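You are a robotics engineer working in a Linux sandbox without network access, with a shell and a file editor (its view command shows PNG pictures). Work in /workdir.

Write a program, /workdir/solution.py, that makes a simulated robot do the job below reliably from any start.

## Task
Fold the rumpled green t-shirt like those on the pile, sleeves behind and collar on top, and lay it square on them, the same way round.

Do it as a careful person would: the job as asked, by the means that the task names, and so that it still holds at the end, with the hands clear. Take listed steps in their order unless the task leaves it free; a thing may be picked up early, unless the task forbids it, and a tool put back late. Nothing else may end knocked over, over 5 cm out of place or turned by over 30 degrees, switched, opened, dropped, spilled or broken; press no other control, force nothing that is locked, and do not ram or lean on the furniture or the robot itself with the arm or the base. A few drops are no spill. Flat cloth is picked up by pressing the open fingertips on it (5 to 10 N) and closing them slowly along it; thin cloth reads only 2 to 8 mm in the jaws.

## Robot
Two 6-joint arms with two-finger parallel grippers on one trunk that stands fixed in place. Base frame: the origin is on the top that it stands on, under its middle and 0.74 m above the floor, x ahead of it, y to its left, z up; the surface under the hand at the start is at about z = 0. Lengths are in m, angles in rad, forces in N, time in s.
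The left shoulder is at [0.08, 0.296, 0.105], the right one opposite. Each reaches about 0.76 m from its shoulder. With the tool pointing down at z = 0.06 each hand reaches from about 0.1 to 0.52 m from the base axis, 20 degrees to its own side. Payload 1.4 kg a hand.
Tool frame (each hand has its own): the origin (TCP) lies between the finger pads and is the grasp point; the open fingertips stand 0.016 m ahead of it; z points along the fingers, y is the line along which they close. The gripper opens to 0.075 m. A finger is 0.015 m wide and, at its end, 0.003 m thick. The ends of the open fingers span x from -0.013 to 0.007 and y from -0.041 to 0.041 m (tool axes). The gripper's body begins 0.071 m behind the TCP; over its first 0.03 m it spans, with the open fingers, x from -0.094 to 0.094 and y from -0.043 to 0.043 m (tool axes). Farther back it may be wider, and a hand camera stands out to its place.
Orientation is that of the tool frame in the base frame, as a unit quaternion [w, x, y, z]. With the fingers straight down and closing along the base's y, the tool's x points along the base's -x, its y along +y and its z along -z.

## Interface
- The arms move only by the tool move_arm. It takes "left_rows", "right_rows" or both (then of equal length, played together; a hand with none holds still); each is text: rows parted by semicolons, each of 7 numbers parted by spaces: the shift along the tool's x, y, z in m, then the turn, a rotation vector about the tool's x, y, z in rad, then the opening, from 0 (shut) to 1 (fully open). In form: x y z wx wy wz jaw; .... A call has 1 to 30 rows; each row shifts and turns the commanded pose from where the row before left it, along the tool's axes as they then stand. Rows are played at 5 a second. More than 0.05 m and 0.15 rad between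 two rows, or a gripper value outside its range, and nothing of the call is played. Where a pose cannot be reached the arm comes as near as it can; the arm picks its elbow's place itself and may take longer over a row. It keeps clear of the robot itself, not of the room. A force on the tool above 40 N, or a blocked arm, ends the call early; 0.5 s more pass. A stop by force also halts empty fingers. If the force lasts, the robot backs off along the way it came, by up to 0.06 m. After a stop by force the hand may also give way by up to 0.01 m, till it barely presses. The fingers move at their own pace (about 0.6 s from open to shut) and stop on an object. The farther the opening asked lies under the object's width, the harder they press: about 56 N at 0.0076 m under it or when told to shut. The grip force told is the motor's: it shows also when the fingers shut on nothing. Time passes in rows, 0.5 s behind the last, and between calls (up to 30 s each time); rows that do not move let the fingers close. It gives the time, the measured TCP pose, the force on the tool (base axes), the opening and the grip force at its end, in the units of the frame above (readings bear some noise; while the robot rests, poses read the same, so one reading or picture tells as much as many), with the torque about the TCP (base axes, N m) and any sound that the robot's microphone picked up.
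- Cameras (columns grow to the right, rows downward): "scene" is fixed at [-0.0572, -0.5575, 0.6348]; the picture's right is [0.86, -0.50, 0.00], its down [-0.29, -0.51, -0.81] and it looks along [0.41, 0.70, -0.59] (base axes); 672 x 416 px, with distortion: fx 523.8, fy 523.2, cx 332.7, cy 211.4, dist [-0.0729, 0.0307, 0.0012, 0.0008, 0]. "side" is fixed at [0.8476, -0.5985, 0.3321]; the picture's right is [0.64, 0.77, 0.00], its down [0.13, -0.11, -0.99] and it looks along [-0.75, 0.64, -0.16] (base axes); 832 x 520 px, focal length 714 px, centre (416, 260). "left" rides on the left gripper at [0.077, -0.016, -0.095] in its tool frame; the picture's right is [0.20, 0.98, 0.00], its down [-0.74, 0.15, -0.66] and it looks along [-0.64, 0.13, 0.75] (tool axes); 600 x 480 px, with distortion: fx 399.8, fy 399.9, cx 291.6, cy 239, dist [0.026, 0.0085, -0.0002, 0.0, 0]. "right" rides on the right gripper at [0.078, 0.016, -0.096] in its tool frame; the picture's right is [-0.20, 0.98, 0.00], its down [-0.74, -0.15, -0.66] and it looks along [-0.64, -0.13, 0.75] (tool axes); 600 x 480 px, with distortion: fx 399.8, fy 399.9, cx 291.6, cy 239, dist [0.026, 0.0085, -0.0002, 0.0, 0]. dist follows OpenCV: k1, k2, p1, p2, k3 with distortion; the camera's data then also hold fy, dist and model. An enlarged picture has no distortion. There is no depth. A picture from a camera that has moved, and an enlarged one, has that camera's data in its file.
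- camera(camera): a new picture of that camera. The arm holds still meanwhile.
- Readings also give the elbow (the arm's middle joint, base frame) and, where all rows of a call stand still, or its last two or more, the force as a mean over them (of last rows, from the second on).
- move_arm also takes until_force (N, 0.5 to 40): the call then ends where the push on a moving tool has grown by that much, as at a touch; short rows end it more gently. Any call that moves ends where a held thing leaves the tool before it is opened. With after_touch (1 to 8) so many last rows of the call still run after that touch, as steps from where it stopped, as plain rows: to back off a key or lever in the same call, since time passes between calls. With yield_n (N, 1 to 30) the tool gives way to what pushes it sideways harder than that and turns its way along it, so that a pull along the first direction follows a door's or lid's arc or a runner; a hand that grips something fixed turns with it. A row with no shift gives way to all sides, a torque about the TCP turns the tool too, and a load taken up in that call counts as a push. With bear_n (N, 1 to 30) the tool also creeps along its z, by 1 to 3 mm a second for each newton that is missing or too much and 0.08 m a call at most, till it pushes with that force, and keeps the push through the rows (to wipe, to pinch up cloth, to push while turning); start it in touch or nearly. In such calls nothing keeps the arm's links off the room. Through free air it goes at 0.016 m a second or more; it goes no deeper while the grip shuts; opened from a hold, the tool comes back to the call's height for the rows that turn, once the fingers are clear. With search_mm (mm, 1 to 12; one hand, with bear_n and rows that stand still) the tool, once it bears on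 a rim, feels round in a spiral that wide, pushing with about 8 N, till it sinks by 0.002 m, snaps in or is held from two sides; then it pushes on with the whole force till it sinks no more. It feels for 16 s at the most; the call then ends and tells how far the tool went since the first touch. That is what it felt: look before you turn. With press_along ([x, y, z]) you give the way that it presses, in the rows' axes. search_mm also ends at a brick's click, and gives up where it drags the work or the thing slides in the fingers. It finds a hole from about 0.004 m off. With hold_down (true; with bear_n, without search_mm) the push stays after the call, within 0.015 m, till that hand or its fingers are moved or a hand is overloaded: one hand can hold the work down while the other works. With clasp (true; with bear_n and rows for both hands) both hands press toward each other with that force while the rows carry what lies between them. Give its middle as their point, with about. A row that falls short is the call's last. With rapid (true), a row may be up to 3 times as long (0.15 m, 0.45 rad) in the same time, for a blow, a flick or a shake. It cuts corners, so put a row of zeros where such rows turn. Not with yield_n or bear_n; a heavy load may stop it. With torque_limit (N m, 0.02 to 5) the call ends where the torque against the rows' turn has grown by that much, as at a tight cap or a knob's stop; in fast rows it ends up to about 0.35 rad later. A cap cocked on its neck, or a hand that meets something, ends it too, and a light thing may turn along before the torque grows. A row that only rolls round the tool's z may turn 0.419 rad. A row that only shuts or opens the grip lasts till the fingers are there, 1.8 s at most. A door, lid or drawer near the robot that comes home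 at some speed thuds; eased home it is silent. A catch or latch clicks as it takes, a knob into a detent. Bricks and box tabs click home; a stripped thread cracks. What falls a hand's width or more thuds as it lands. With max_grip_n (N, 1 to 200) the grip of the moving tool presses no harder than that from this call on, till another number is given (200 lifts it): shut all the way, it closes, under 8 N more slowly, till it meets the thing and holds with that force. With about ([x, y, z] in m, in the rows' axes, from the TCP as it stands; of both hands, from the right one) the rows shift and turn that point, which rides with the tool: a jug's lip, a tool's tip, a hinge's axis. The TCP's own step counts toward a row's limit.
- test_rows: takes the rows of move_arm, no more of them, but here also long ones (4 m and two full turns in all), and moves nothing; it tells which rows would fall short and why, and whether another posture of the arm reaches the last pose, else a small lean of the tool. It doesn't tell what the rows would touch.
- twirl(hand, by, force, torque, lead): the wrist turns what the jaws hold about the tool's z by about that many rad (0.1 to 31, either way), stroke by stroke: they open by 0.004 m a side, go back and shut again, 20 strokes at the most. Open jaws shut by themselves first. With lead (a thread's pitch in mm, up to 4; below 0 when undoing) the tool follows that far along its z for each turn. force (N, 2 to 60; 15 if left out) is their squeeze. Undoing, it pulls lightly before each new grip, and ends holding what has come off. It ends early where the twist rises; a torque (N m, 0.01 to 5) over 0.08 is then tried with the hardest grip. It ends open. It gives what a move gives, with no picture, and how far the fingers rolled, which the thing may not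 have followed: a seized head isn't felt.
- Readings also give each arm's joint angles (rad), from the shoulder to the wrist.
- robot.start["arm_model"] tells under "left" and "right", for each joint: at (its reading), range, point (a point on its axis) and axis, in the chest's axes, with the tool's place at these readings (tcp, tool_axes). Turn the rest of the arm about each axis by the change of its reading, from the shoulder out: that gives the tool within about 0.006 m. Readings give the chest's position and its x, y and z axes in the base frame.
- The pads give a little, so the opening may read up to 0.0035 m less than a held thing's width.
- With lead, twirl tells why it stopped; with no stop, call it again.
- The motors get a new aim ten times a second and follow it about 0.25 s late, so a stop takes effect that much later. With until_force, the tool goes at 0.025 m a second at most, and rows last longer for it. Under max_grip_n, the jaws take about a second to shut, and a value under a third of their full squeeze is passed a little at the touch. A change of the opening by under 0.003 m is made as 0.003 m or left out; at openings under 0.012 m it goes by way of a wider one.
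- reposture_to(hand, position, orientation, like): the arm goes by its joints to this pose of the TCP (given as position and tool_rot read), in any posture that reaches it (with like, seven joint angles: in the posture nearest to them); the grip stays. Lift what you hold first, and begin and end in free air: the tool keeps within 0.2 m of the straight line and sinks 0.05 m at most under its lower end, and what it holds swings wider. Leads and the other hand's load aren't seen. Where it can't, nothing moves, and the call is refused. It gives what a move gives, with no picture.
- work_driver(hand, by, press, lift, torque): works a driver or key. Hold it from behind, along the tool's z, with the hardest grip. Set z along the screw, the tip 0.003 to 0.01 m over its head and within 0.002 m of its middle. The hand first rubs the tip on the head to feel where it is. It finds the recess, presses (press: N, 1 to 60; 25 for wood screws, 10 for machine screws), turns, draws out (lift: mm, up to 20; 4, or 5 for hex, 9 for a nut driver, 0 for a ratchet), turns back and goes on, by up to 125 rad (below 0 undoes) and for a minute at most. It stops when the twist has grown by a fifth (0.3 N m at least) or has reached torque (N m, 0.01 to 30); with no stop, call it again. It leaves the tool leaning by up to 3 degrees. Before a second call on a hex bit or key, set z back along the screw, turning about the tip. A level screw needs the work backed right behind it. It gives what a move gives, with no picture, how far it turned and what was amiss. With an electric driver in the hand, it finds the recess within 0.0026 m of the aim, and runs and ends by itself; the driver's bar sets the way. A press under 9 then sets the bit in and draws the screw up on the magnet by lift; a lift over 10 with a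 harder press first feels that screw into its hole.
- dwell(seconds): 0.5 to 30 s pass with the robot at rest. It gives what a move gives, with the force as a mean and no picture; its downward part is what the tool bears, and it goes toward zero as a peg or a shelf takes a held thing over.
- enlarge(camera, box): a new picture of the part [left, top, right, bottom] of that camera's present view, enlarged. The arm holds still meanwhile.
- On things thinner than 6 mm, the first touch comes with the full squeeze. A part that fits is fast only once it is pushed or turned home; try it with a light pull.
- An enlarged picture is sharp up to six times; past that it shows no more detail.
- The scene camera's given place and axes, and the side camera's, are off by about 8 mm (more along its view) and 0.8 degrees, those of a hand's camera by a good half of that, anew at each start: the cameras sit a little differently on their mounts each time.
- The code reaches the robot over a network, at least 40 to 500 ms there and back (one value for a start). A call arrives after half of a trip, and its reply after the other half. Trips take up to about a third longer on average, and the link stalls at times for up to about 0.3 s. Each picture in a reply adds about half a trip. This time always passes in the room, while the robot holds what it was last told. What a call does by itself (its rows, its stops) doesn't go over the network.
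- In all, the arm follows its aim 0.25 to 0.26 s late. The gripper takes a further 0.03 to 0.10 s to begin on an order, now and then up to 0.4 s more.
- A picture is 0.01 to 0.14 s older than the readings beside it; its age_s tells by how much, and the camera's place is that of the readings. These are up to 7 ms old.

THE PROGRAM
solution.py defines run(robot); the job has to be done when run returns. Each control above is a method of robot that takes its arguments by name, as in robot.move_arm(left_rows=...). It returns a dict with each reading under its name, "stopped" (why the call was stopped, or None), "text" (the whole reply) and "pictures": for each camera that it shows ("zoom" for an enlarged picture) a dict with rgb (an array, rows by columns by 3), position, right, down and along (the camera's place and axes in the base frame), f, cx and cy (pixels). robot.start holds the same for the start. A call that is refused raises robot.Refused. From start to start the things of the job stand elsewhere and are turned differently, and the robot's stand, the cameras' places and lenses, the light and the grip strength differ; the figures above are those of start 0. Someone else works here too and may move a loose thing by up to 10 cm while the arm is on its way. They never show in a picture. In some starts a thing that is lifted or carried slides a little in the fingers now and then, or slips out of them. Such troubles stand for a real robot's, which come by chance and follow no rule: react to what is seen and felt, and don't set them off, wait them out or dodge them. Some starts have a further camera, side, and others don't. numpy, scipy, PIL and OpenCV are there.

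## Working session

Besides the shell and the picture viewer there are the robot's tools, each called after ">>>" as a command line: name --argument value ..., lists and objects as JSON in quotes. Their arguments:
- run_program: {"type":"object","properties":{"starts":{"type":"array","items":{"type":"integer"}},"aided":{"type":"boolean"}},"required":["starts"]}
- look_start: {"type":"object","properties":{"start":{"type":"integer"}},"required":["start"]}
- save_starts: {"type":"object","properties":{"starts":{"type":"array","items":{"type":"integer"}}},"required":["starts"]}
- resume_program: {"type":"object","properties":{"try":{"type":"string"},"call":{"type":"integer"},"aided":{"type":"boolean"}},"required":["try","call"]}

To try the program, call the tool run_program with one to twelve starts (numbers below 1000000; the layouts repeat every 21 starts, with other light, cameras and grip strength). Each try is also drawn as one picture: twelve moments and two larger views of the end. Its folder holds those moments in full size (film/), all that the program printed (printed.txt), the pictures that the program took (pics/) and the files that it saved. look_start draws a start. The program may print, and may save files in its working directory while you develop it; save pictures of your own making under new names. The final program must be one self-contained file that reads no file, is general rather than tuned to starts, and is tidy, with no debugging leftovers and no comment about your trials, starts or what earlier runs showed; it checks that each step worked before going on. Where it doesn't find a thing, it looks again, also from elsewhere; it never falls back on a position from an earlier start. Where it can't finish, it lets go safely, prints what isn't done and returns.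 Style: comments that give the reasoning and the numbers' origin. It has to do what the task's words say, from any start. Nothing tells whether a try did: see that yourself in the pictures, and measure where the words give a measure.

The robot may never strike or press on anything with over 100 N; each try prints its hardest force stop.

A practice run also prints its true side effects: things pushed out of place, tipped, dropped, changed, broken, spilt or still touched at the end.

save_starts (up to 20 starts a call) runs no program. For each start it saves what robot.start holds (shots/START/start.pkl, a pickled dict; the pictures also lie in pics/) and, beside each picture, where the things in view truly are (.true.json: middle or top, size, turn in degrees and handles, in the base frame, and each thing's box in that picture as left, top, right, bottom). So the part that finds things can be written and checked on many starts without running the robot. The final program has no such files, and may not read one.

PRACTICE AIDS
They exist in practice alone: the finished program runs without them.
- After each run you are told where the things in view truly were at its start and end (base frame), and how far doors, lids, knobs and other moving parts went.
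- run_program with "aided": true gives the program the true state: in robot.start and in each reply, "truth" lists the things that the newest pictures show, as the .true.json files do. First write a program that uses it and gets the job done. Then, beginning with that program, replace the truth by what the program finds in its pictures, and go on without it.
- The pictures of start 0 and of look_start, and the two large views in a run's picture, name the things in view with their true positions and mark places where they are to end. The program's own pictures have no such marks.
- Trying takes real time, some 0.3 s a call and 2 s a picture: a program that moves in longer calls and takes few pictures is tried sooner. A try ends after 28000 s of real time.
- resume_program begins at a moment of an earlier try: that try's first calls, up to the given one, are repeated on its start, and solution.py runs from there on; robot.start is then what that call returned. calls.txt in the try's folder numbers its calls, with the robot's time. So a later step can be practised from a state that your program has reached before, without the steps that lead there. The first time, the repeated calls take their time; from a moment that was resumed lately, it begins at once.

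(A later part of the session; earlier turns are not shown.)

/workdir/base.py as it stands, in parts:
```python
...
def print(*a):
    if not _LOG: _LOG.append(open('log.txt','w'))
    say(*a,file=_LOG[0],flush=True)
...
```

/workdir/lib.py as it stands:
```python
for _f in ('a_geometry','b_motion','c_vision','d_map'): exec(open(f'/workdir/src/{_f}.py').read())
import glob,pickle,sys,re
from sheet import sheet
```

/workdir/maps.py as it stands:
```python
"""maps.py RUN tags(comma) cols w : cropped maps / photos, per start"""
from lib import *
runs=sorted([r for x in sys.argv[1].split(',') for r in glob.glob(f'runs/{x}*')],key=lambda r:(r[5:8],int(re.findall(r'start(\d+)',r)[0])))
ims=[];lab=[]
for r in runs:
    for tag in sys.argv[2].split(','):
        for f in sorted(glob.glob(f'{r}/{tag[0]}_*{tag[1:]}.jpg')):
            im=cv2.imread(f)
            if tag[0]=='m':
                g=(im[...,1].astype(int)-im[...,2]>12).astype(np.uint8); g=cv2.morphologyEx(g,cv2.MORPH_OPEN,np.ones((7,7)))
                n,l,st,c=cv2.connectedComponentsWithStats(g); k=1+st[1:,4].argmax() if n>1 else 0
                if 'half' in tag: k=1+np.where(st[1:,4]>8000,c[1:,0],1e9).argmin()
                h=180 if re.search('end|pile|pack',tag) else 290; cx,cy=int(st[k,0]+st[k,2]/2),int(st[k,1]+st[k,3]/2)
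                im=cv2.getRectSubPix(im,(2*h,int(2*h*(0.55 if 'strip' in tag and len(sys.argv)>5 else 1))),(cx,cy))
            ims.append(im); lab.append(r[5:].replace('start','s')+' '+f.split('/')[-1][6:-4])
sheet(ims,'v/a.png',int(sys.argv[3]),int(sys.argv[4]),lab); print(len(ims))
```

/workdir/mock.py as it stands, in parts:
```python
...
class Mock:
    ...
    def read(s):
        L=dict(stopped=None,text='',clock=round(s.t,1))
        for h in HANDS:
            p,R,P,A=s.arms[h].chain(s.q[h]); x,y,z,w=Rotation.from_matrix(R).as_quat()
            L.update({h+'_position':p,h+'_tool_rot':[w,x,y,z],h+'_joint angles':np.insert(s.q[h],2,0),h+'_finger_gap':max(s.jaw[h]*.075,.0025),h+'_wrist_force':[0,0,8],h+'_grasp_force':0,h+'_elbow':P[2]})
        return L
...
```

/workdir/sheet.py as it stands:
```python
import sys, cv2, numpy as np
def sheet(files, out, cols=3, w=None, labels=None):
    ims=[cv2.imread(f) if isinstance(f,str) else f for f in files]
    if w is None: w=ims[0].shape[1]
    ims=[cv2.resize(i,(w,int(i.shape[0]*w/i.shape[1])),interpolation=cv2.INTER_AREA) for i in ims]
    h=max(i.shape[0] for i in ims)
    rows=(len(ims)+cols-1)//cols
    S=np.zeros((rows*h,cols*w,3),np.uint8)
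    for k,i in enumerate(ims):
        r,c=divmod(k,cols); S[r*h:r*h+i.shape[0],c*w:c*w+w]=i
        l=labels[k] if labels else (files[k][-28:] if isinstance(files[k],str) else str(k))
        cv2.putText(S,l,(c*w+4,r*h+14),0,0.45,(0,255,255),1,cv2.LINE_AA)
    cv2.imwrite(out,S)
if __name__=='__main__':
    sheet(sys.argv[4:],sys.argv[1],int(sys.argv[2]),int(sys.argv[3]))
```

>>> run_program --starts '[0,1,5,12,7,8,4,10,3,13]' --aided true

```text
start 0: the program ran to its end; ended at 233 s after 130 calls; force stops 0; side effects: tee pile was pushed out of place; promo tee is still touched; picture: runs/030_start0/film.png
truly, at the start (base frame, m): green t-shirt middle [0.252, 0.024, 0.009], its own corners (two of the hem, then the upper outer ends) [[0.054, 0.009, 0.002], [0.245, -0.136, 0.002], [0.403, -0.12, 0.002], [0.18, 0.248, 0.003]], the middle of its top edge [0.404, 0.105, 0.002], 64% lying open; folded green t-shirt middle [0.506, -0.296, 0.031], turned -44.0 degrees; folded green t-shirt middle [0.519, -0.294, 0.01], turned -46.0 degrees
truly, at the end (base frame, m): green t-shirt middle [0.444, -0.182, 0.055], its own corners (two of the hem, then the upper outer ends) [[0.422, -0.079, 0.045], [0.474, -0.124, 0.043], [0.431, -0.173, 0.042], [0.454, -0.122, 0.042]], the middle of its top edge [0.502, -0.087, 0.046], 30% lying open; folded green t-shirt middle [0.447, -0.168, 0.031], turned -24.0 degrees; folded green t-shirt middle [0.458, -0.161, 0.01], turned -27.0 degrees
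{'w': 0.06, 'zrev': 0.185, 'close': {'max_grip_n': 25}}
{'left': (0.0024, 30.3), 'right': (0.0038, 24.6)} 2] open 0.96 top 0.037
state 55
{'left': (0.0027, 24.1), 'right': (0.0032, 23.9)} 2] open 0.51 top 0.029
pile [ 0.441 -0.195  0.   ] 63 [([0.447, -0.168, 0.031], -24.0), ([0.458, -0.161, 0.01], -27.0)]
halved [0.336 0.009 0.   ] 70 0.0054 w 0.314 [np.float64(0.209), np.float64(0.226), np.float64(0.213), np.float64(0.221), np.float64(0.212)]
state 92
{'left': (0.0054, 24.4), 'right': (0.0062, 45.8)}
c [[401, -48, 56], [329, -228, 73], [480, -307, 45], [573, -124, 58]] own [[421, -79, 46], [474, -124, 43], [430, -172, 42], [454, -122, 43]] neck [502, -86, 46] open 0.3 top 0.099
TROUBLE Trouble('the fingers did not come to rest on the cloth')

start 1: the program ran to its end; ended at 252 s after 151 calls; force stops 0; side effects: tee pile was pushed out of place; picture: runs/030_start1/film.png
truly, at the start (base frame, m): green t-shirt middle [0.238, 0.058, 0.009], its own corners (two of the hem, then the upper outer ends) [[0.043, 0.021, 0.002], [0.248, -0.102, 0.002], [0.404, -0.069, 0.002], [0.142, 0.273, 0.003]], the middle of its top edge [0.38, 0.155, 0.002], 63% lying open; folded green t-shirt middle [0.506, -0.296, 0.031], turned -44.0 degrees; folded green t-shirt middle [0.519, -0.294, 0.01], turned -46.0 degrees
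truly, at the end (base frame, m): green t-shirt middle [0.499, -0.288, 0.054], its own corners (two of the hem, then the upper outer ends) [[0.5, -0.317, 0.052], [0.448, -0.29, 0.044], [0.51, -0.242, 0.043], [0.477, -0.186, 0.043]], the middle of its top edge [0.567, -0.179, 0.043], 31% lying open; folded green t-shirt middle [0.488, -0.249, 0.031], turned -27.0 degrees; folded green t-shirt middle [0.497, -0.24, 0.01], turned -29.0 degrees
{'w': 0.06, 'zrev': 0.205, 'close': {'max_grip_n': 25}, 'halve': {'hi': [0.215, 0.2], 'mid': [0.14, 0.165]}}
{'left': (0.0027, 28.6), 'right': (0.0035, 27.9)} 2] open 0.88 top 0.027
state 55
{'left': (0.0019, 29.2), 'right': (0.0029, 24.7)} 2] open 0.49 top 0.033
first [ 0.443 -0.197  0.   ] 65
pile [ 0.442 -0.198  0.   ] 65 [([0.448, -0.194, 0.031], -24.0), ([0.459, -0.187, 0.01], -27.0)]
halved [0.334 0.01  0.   ] 69 0.0078 w 0.298 [np.float64(0.197), np.float64(0.215), np.float64(0.214), np.float64(0.213), np.float64(0.204)]
state 103
{'left': (0.005, 23.8), 'right': (0.0051, 48.4)}
c [[413, -75, 49], [337, -241, 67], [465, -356, 60], [591, -154, 50]] own [[456, -255, 52], [403, -231, 45], [463, -180, 43], [435, -132, 43]] neck [509, -99, 43] open 0.33 top 0.091

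start 5: the program ran to its end; ended at 272 s after 142 calls; force stops 0; side effects: none; picture: runs/030_start5/film.png
truly, at the start (base frame, m): green t-shirt middle [0.228, -0.015, 0.009], its own corners (two of the hem, then the upper outer ends) [[0.035, -0.062, 0.002], [0.247, -0.174, 0.002], [0.401, -0.133, 0.002], [0.121, 0.195, 0.003]], the middle of its top edge [0.365, 0.09, 0.002], 64% lying open; folded green t-shirt middle [0.506, -0.296, 0.031], turned -44.0 degrees; folded green t-shirt middle [0.519, -0.294, 0.01], turned -46.0 degrees
truly, at the end (base frame, m): green t-shirt middle [0.504, -0.297, 0.057], its own corners (two of the hem, then the upper outer ends) [[0.529, -0.219, 0.043], [0.526, -0.243, 0.043], [0.488, -0.295, 0.042], [0.492, -0.253, 0.047]], the middle of its top edge [0.574, -0.201, 0.047], 28% lying open; folded green t-shirt middle [0.507, -0.282, 0.031], turned -29.0 degrees; folded green t-shirt middle [0.519, -0.273, 0.01], turned -32.0 degrees
{'w': 0.06, 'zrev': 0.165, 'close': {'max_grip_n': 25}, 'halve': {'hi': [0.23, 0.23], 'mid': [0.14, 0.19]}}
{'left': (0.0022, 28.9), 'right': (0.0038, 26.3)} 2] open 0.89 top 0.026
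state 53
{'left': (0.0032, 25.9), 'right': (0.0029, 24.8)} 0] open 0.45 top 0.045
first [ 0.445 -0.193  0.   ] 63
pile [ 0.444 -0.194  0.   ] 62 [([0.43, -0.188, 0.031], -26.0), ([0.443, -0.18, 0.01], -29.0)]
halved [ 0.337 -0.     0.   ] 71 0.0039 w 0.322 [np.float64(0.176), np.float64(0.201), np.float64(0.197), np.float64(0.214), np.float64(0.196)]
state 100
{'left': (0.0029, 24.8), 'right': (0.007, 28.3)}
c [[387, -78, 68], [313, -233, 42], [462, -323, 79], [539, -115, 54]] own [[445, -122, 43], [447, -146, 43], [411, -201, 43], [414, -158, 46]] neck [486, -103, 45] open 0.28 top 0.104

start 12: the program ran to its end; ended at 287 s after 141 calls; force stops 0; side effects: none; picture: runs/030_start12/film.png
truly, at the start (base frame, m): green t-shirt middle [0.219, -0.058, 0.009], its own corners (two of the hem, then the upper outer ends) [[0.033, -0.127, 0.002], [0.256, -0.214, 0.002], [0.404, -0.155, 0.002], [0.088, 0.138, 0.003]], the middle of its top edge [0.343, 0.062, 0.002], 64% lying open; folded green t-shirt middle [0.506, -0.296, 0.031], turned -44.0 degrees; folded green t-shirt middle [0.519, -0.294, 0.01], turned -46.0 degrees
truly, at the end (base frame, m): green t-shirt middle [0.498, -0.306, 0.054], its own corners (two of the hem, then the upper outer ends) [[0.538, -0.357, 0.06], [0.461, -0.336, 0.043], [0.49, -0.262, 0.043], [0.497, -0.238, 0.043]], the middle of its top edge [0.538, -0.173, 0.044], 33% lying open; folded green t-shirt middle [0.494, -0.282, 0.031], turned -17.0 degrees; folded green t-shirt middle [0.507, -0.277, 0.01], turned -19.0 degrees
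{'w': 0.07, 'zrev': 0.185, 'close': {'max_grip_n': 25}, 'halve': {'s': 0.195, 'hi': [0.2, 0.195], 'mid': [0.14, 0.165]}}
{'left': (0.0034, 29.2), 'right': (0.0037, 27.4)} 2] open 0.95 top 0.029
state 55
{'left': (0.0019, 22.1), 'right': (0.0029, 27.8)}  7] open 0.52 top 0.03
pile [ 0.44  -0.196  0.   ] 66 [([0.43, -0.188, 0.031], -24.0), ([0.441, -0.181, 0.01], -26.0)]
halved [0.337 0.011 0.   ] 67 0.0037 w 0.322 [np.float64(0.202), np.float64(0.218), np.float64(0.214), np.float64(0.228), np.float64(0.213)]
state 92
{'left': (0.0045, 29.2), 'right': (0.0062, 25.1)}
c [[375, -63, 48], [318, -240, 74], [474, -337, 47], [554, -123, 47]] own [[462, -266, 61], [389, -235, 43], [428, -167, 44], [439, -145, 43]] neck [483, -86, 44] open 0.33 top 0.083

start 7: the program ran to its end; ended at 254 s after 133 calls; force stops 0; side effects: none; picture: runs/030_start7/film.png
truly, at the start (base frame, m): green t-shirt middle [0.238, 0.024, 0.009], its own corners (two of the hem, then the upper outer ends) [[0.043, 0.065, 0.002], [0.187, -0.127, 0.002], [0.343, -0.156, 0.002], [0.231, 0.26, 0.003]], the middle of its top edge [0.407, 0.06, 0.002], 64% lying open; folded green t-shirt middle [0.506, -0.296, 0.031], turned -44.0 degrees; folded green t-shirt middle [0.519, -0.294, 0.01], turned -46.0 degrees
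truly, at the end (base frame, m): green t-shirt middle [0.49, -0.286, 0.051], its own corners (two of the hem, then the upper outer ends) [[0.475, -0.179, 0.043], [0.552, -0.224, 0.043], [0.481, -0.276, 0.043], [0.458, -0.226, 0.042]], the middle of its top edge [0.539, -0.182, 0.05], 30% lying open; folded green t-shirt middle [0.477, -0.26, 0.031], turned -19.0 degrees; folded green t-shirt middle [0.489, -0.255, 0.01], turned -22.0 degrees
{'w': 0.05, 'zrev': 0.185, 'close': {'max_grip_n': 25}, 'halve': {'s': 0.21, 'hi': [0.23, 0.225], 'mid': [0.14, 0.19]}}
{'left': (0.0021, 26.0), 'right': (0.0021, 25.6)} 4] open 0.94 top 0.025
state 54
{'left': (0.0028, 26.7), 'right': (0.0028, 26.7)} 3] open 0.49 top 0.032
pile [ 0.443 -0.203  0.   ] 66 [([0.435, -0.2, 0.031], -24.0), ([0.446, -0.193, 0.01], -26.0)]
halved [0.338 0.003 0.   ] 70 0.0035 w 0.321 [np.float64(0.193), np.float64(0.208), np.float64(0.208), np.float64(0.217), np.float64(0.203)]
state 92
{'left': (0.0042, 26.6), 'right': (0.0056, 26.0)}
c [[388, -82, 67], [319, -260, 77], [492, -348, 57], [566, -177, 51]] own [[440, -116, 43], [499, -153, 43], [421, -197, 43], [421, -164, 42]] neck [479, -108, 44] open 0.31 top 0.084

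start 8: the program ran to its end; ended at 237 s after 139 calls; force stops 0; side effects: none; picture: runs/030_start8/film.png
truly, at the start (base frame, m): green t-shirt middle [0.244, -0.036, 0.009], its own corners (two of the hem, then the upper outer ends) [[0.055, -0.098, 0.002], [0.275, -0.193, 0.002], [0.425, -0.14, 0.002], [0.119, 0.164, 0.003]], the middle of its top edge [0.371, 0.08, 0.002], 64% lying open; folded green t-shirt middle [0.506, -0.296, 0.031], turned -44.0 degrees; folded green t-shirt middle [0.519, -0.294, 0.01], turned -46.0 degrees
truly, at the end (base frame, m): green t-shirt middle [0.508, -0.283, 0.052], its own corners (two of the hem, then the upper outer ends) [[0.475, -0.202, 0.049], [0.553, -0.26, 0.047], [0.518, -0.259, 0.043], [0.488, -0.203, 0.042]], the middle of its top edge [0.581, -0.185, 0.043], 34% lying open; folded green t-shirt middle [0.505, -0.266, 0.031], turned -34.0 degrees; folded green t-shirt middle [0.514, -0.257, 0.01], turned -37.0 degrees
{'w': 0.07, 'zrev': 0.205, 'close': {'max_grip_n': 25}}
{'left': (0.0036, 29.1), 'right': (0.0022, 25.5)} 2] open 0.94 top 0.023
state 55
{'left': (0.0038, 30.3), 'right': (0.0034, 29.0)} 2] open 0.53 top 0.028
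pile [ 0.442 -0.196  0.   ] 63 [([0.446, -0.185, 0.031], -26.0), ([0.457, -0.178, 0.01], -28.0)]
halved [0.332 0.003 0.   ] 70 0.0048 w 0.318 [np.float64(0.209), np.float64(0.232), np.float64(0.223), np.float64(0.237), np.float64(0.221)]
state 90
{'left': (0.0048, 28.9), 'right': (0.006, 27.4)}
c [[407, -53, 67], [327, -226, 48], [509, -327, 38], [581, -127, 54]] own [[408, -127, 49], [486, -159, 47], [450, -163, 43], [421, -126, 43]] neck [495, -79, 43] open 0.34 top 0.089

start 4: the program ran to its end; ended at 243 s after 137 calls; force stops 0; side effects: none; picture: runs/030_start4/film.png
truly, at the start (base frame, m): green t-shirt middle [0.243, 0.03, 0.009], its own corners (two of the hem, then the upper outer ends) [[0.047, 0.069, 0.002], [0.193, -0.122, 0.002], [0.349, -0.15, 0.002], [0.233, 0.265, 0.003]], the middle of its top edge [0.41, 0.068, 0.002], 63% lying open; folded green t-shirt middle [0.541, -0.331, 0.031], turned -44.0 degrees; folded green t-shirt middle [0.554, -0.329, 0.01], turned -46.0 degrees
truly, at the end (base frame, m): green t-shirt middle [0.547, -0.318, 0.057], its own corners (two of the hem, then the upper outer ends) [[0.575, -0.242, 0.05], [0.599, -0.279, 0.058], [0.568, -0.293, 0.044], [0.585, -0.277, 0.056]], the middle of its top edge [0.634, -0.243, 0.043], 27% lying open; folded green t-shirt middle [0.547, -0.309, 0.031], turned -41.0 degrees; folded green t-shirt middle [0.561, -0.305, 0.01], turned -44.0 degrees
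{'w': 0.06, 'zrev': 0.185, 'close': {'max_grip_n': 25}, 'halve': {'hi': [0.215, 0.2], 'mid': [0.12, 0.165]}}
{'left': (0.0026, 26.2), 'right': (0.0037, 26.0)} 2] open 0.93 top 0.031
state 55
{'left': (0.003, 25.6), 'right': (0.0033, 26.7)} 2] open 0.52 top 0.032
pile [ 0.442 -0.2    0.   ] 64 [([0.423, -0.189, 0.031], -26.0), ([0.434, -0.182, 0.01], -28.0)]
halved [0.336 0.013 0.   ] 69 0.0021 w 0.332 [np.float64(0.198), np.float64(0.22), np.float64(0.211), np.float64(0.22), np.float64(0.202)]
state 91
{'left': (0.0037, 25.5), 'right': (0.0044, 26.1)}
c [[388, -66, 64], [311, -231, 69], [447, -325, 66], [555, -134, 48]] own [[430, -114, 49], [462, -142, 62], [435, -165, 43], [449, -145, 58]] neck [484, -99, 43] open 0.28 top 0.102

start 10: the program ran to its end; ended at 279 s after 148 calls; force stops 0; side effects: none; picture: runs/030_start10/film.png
truly, at the start (base frame, m): green t-shirt middle [0.291, 0.029, 0.009], its own corners (two of the hem, then the upper outer ends) [[0.136, 0.155, 0.002], [0.176, -0.082, 0.002], [0.302, -0.179, 0.002], [0.392, 0.242, 0.003]], the middle of its top edge [0.457, -0.016, 0.002], 64% lying open; folded green t-shirt middle [0.298, -0.417, 0.031], turned -89.0 degrees; folded green t-shirt middle [0.309, -0.424, 0.01], turned -91.0 degrees
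truly, at the end (base frame, m): green t-shirt middle [0.309, -0.426, 0.058], its own corners (two of the hem, then the upper outer ends) [[0.368, -0.416, 0.061], [0.378, -0.427, 0.048], [0.352, -0.406, 0.047], [0.361, -0.436, 0.063]], the middle of its top edge [0.423, -0.413, 0.045], 28% lying open; folded green t-shirt middle [0.313, -0.416, 0.031], turned -84.0 degrees; folded green t-shirt middle [0.327, -0.419, 0.01], turned -86.0 degrees
{'w': 0.06, 'zrev': 0.185, 'close': {'max_grip_n': 25}, 'halve': {'hi': [0.23, 0.215], 'mid': [0.12, 0.18]}}
{'left': (0.002, 27.8), 'right': (0.002, 29.5)}  2] open 0.86 top 0.03
state 56
{'left': (0.0022, 27.9), 'right': (0.0032, 28.3)} 4] open 0.49 top 0.042
first [ 0.405 -0.214  0.   ] 43
pile [ 0.425 -0.209  0.   ] 55 [([0.415, -0.205, 0.031], -35.0), ([0.424, -0.203, 0.01], -38.0)]
halved [0.334 0.005 0.   ] 68 0.0065 w 0.317 [np.float64(0.203), np.float64(0.223), np.float64(0.21), np.float64(0.221), np.float64(0.205)]
state 101
{'left': (0.0043, 27.8), 'right': (0.0024, 28.0)}
c [[393, -74, 60], [296, -229, 65], [407, -335, 90], [550, -160, 51]] own [[449, -162, 62], [465, -161, 50], [432, -169, 43], [461, -181, 64]] neck [483, -115, 44] open 0.29 top 0.098

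start 3: the program ran to its end; ended at 311 s after 152 calls; force stops 0; side effects: none; picture: runs/030_start3/film.png
truly, at the start (base frame, m): green t-shirt middle [0.274, -0.023, 0.009], its own corners (two of the hem, then the upper outer ends) [[0.162, 0.141, 0.002], [0.131, -0.097, 0.002], [0.224, -0.226, 0.002], [0.432, 0.151, 0.003]], the middle of its top edge [0.42, -0.115, 0.002], 64% lying open; folded green t-shirt middle [0.298, -0.417, 0.031], turned -89.0 degrees; folded green t-shirt middle [0.309, -0.424, 0.01], turned -91.0 degrees
truly, at the end (base frame, m): green t-shirt middle [0.321, -0.417, 0.056], its own corners (two of the hem, then the upper outer ends) [[0.377, -0.37, 0.043], [0.387, -0.423, 0.052], [0.333, -0.403, 0.044], [0.367, -0.357, 0.042]], the middle of its top edge [0.438, -0.415, 0.043], 30% lying open; folded green t-shirt middle [0.326, -0.407, 0.031], turned -75.0 degrees; folded green t-shirt middle [0.339, -0.406, 0.01], turned -77.0 degrees
{'w': 0.06, 'zrev': 0.205, 'close': {'max_grip_n': 25}}
{'left': (0.0033, 25.9), 'right': (0.0019, 23.9)}  4] open 0.91 top 0.03
state 55
{'left': (0.003, 26.5), 'right': (0.003, 26.5)} 16] open 0.5 top 0.034
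first [ 0.411 -0.213  0.   ] 52
pile [ 0.426 -0.207  0.   ] 61 [([0.433, -0.203, 0.031], -29.0), ([0.44, -0.201, 0.01], -32.0)]
halved [0.329 0.    0.   ] 73 0.0063 w 0.316 [np.float64(0.2), np.float64(0.214), np.float64(0.227), np.float64(0.235), np.float64(0.216)]
state 105
{'left': (0.0037, 57.8), 'right': (0.0048, 50.5)}
c [[421, -73, 69], [315, -249, 68], [470, -336, 63], [576, -151, 34]] own [[440, -144, 43], [489, -162, 51], [437, -192, 44], [426, -139, 42]] neck [510, -108, 37] open 0.31 top 0.098

start 13: the program ran to its end; ended at 237 s after 135 calls; force stops 0; side effects: none; picture: runs/030_start13/film.png
truly, at the start (base frame, m): green t-shirt middle [0.229, -0.064, 0.009], its own corners (two of the hem, then the upper outer ends) [[0.033, -0.099, 0.002], [0.238, -0.224, 0.002], [0.394, -0.193, 0.002], [0.135, 0.151, 0.003]], the middle of its top edge [0.372, 0.032, 0.002], 64% lying open; folded green t-shirt middle [0.506, -0.296, 0.031], turned -44.0 degrees; folded green t-shirt middle [0.519, -0.294, 0.01], turned -46.0 degrees
truly, at the end (base frame, m): green t-shirt middle [0.509, -0.277, 0.055], its own corners (two of the hem, then the upper outer ends) [[0.506, -0.18, 0.043], [0.568, -0.227, 0.045], [0.527, -0.235, 0.043], [0.459, -0.18, 0.049]], the middle of its top edge [0.553, -0.176, 0.043], 32% lying open; folded green t-shirt middle [0.502, -0.281, 0.031], turned -27.0 degrees; folded green t-shirt middle [0.512, -0.272, 0.01], turned -30.0 degrees
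{'w': 0.06, 'zrev': 0.185, 'close': {'max_grip_n': 25}, 'halve': {'pit': 50}}
{'left': (0.0025, 31.3), 'right': (0.0022, 24.1)}  2] open 0.89 top 0.03
state 55
{'left': (0.0036, 25.2), 'right': (0.0029, 26.6)}  2] open 0.5 top 0.055
pile [ 0.442 -0.197  0.   ] 65 [([0.431, -0.201, 0.031], -25.0), ([0.442, -0.193, 0.01], -28.0)]
halved [0.333 0.008 0.   ] 71 0.0052 w 0.314 [np.float64(0.198), np.float64(0.213), np.float64(0.213), np.float64(0.228), np.float64(0.21)]
state 89
{'left': (0.0065, 25.6), 'right': (0.0061, 25.7)}
c [[427, -64, 46], [319, -253, 75], [498, -321, 73], [577, -140, 51]] own [[431, -99, 43], [495, -144, 46], [454, -154, 43], [384, -101, 49]] neck [472, -93, 43] open 0.31 top 0.087
```

```bash
cd /workdir; python maps.py 030 mhalf,m_end 6 330; python - <<'EOF'
import re
s=open('/workdir/maps.py').read()
print(s[-900:])
EOF
```

```text
20
=[];lab=[]
for r in runs:
    for tag in sys.argv[2].split(','):
        for f in sorted(glob.glob(f'{r}/{tag[0]}_*{tag[1:]}.jpg')):
            im=cv2.imread(f)
            if tag[0]=='m':
                g=(im[...,1].astype(int)-im[...,2]>12).astype(np.uint8); g=cv2.morphologyEx(g,cv2.MORPH_OPEN,np.ones((7,7)))
                n,l,st,c=cv2.connectedComponentsWithStats(g); k=1+st[1:,4].argmax() if n>1 else 0
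                if 'half' in tag: k=1+np.where(st[1:,4]>8000,c[1:,0],1e9).argmin()
                h=180 if re.search('end|pile|pack',tag) else 290; cx,cy=int(st[k,0]+st[k,2]/2),int(st[k,1]+st[k,3]/2)
                im=cv2.getRectSubPix(im,(2*h,int(2*h*(0.55 if 'strip' in tag and len(sys.argv)>5 else 1))),(cx,cy))
            ims.append(im); lab.append(r[5:].replace('start','s')+' '+f.split('/')[-1][6:-4])
sheet(ims,'v/a.png',int(sys.argv[3]),int(sys.argv[4]),lab); print(len(ims))
```

View /workdir/v/a.png

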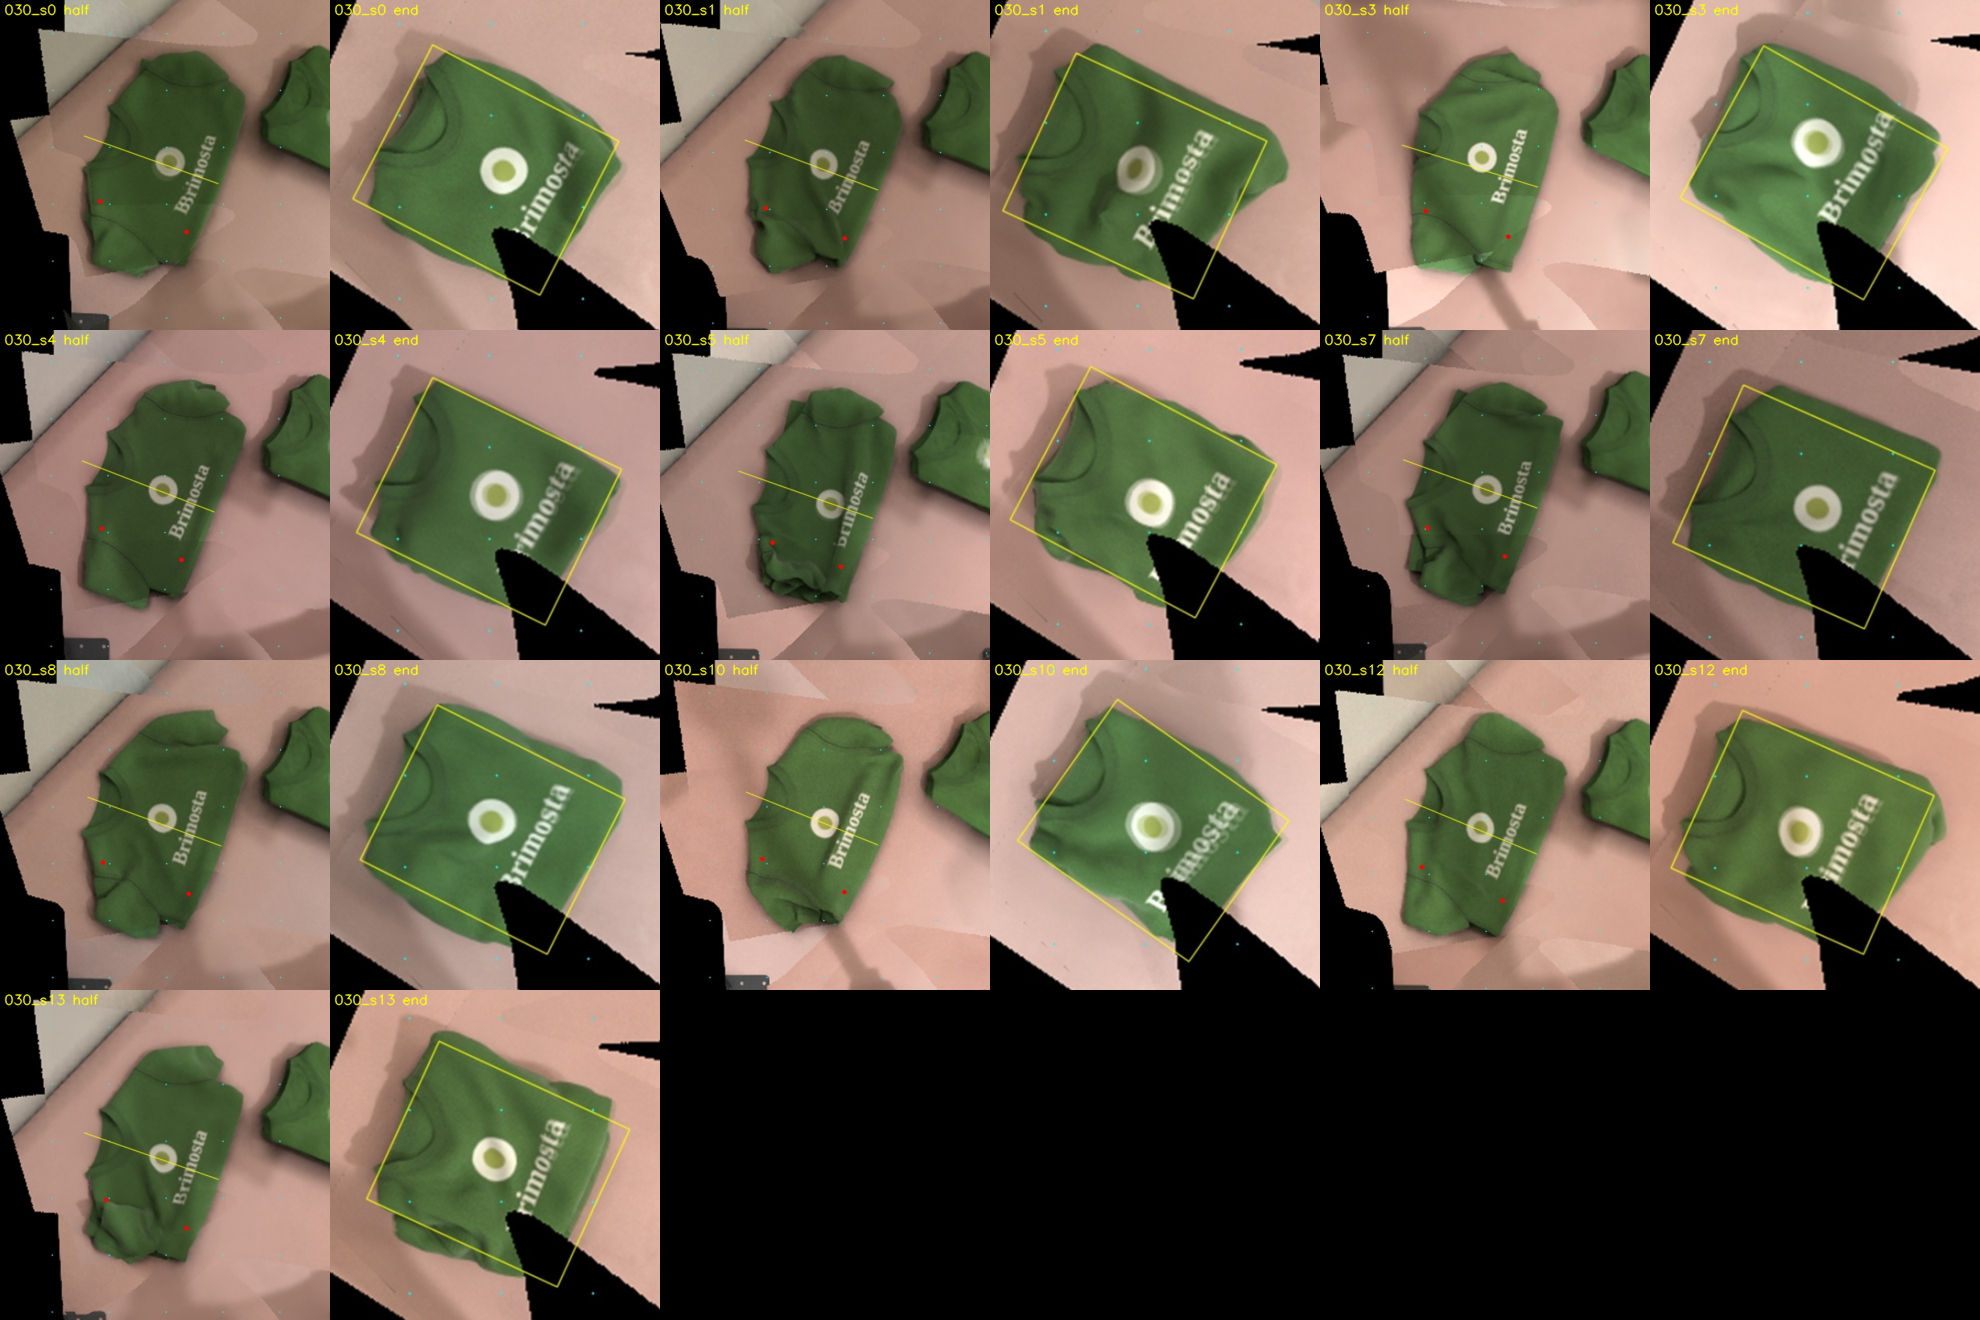

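```bash
cd /workdir; mkdir -p keep && cp -r src keep/src_030; python - <<'EOF'
from lib import *
ims=[];lab=[]
for r in sorted(glob.glob('runs/030*')):
    for c in ('side','scene'):
        for f in glob.glob(f'{r}/p_*_{c}_end.jpg'):
            im=cv2.imread(f); g=(im[...,1].astype(int)-im[...,2]>10).astype(np.uint8); g=cv2.morphologyEx(g,cv2.MORPH_OPEN,np.ones((7,7)))
            n,l,st,cc=cv2.connectedComponentsWithStats(g); k=1+st[1:,4].argmax()
            w=380 if c=='side' else 240
            ims.append(cv2.resize(cv2.getRectSubPix(im,(w,int(w*.65)),tuple(cc[k])),(480,312),interpolation=cv2.INTER_CUBIC)); lab.append(r[5:]+c)
sheet(ims,'v/a.png',4,480,lab)
EOF
```

```text
(no output)
```

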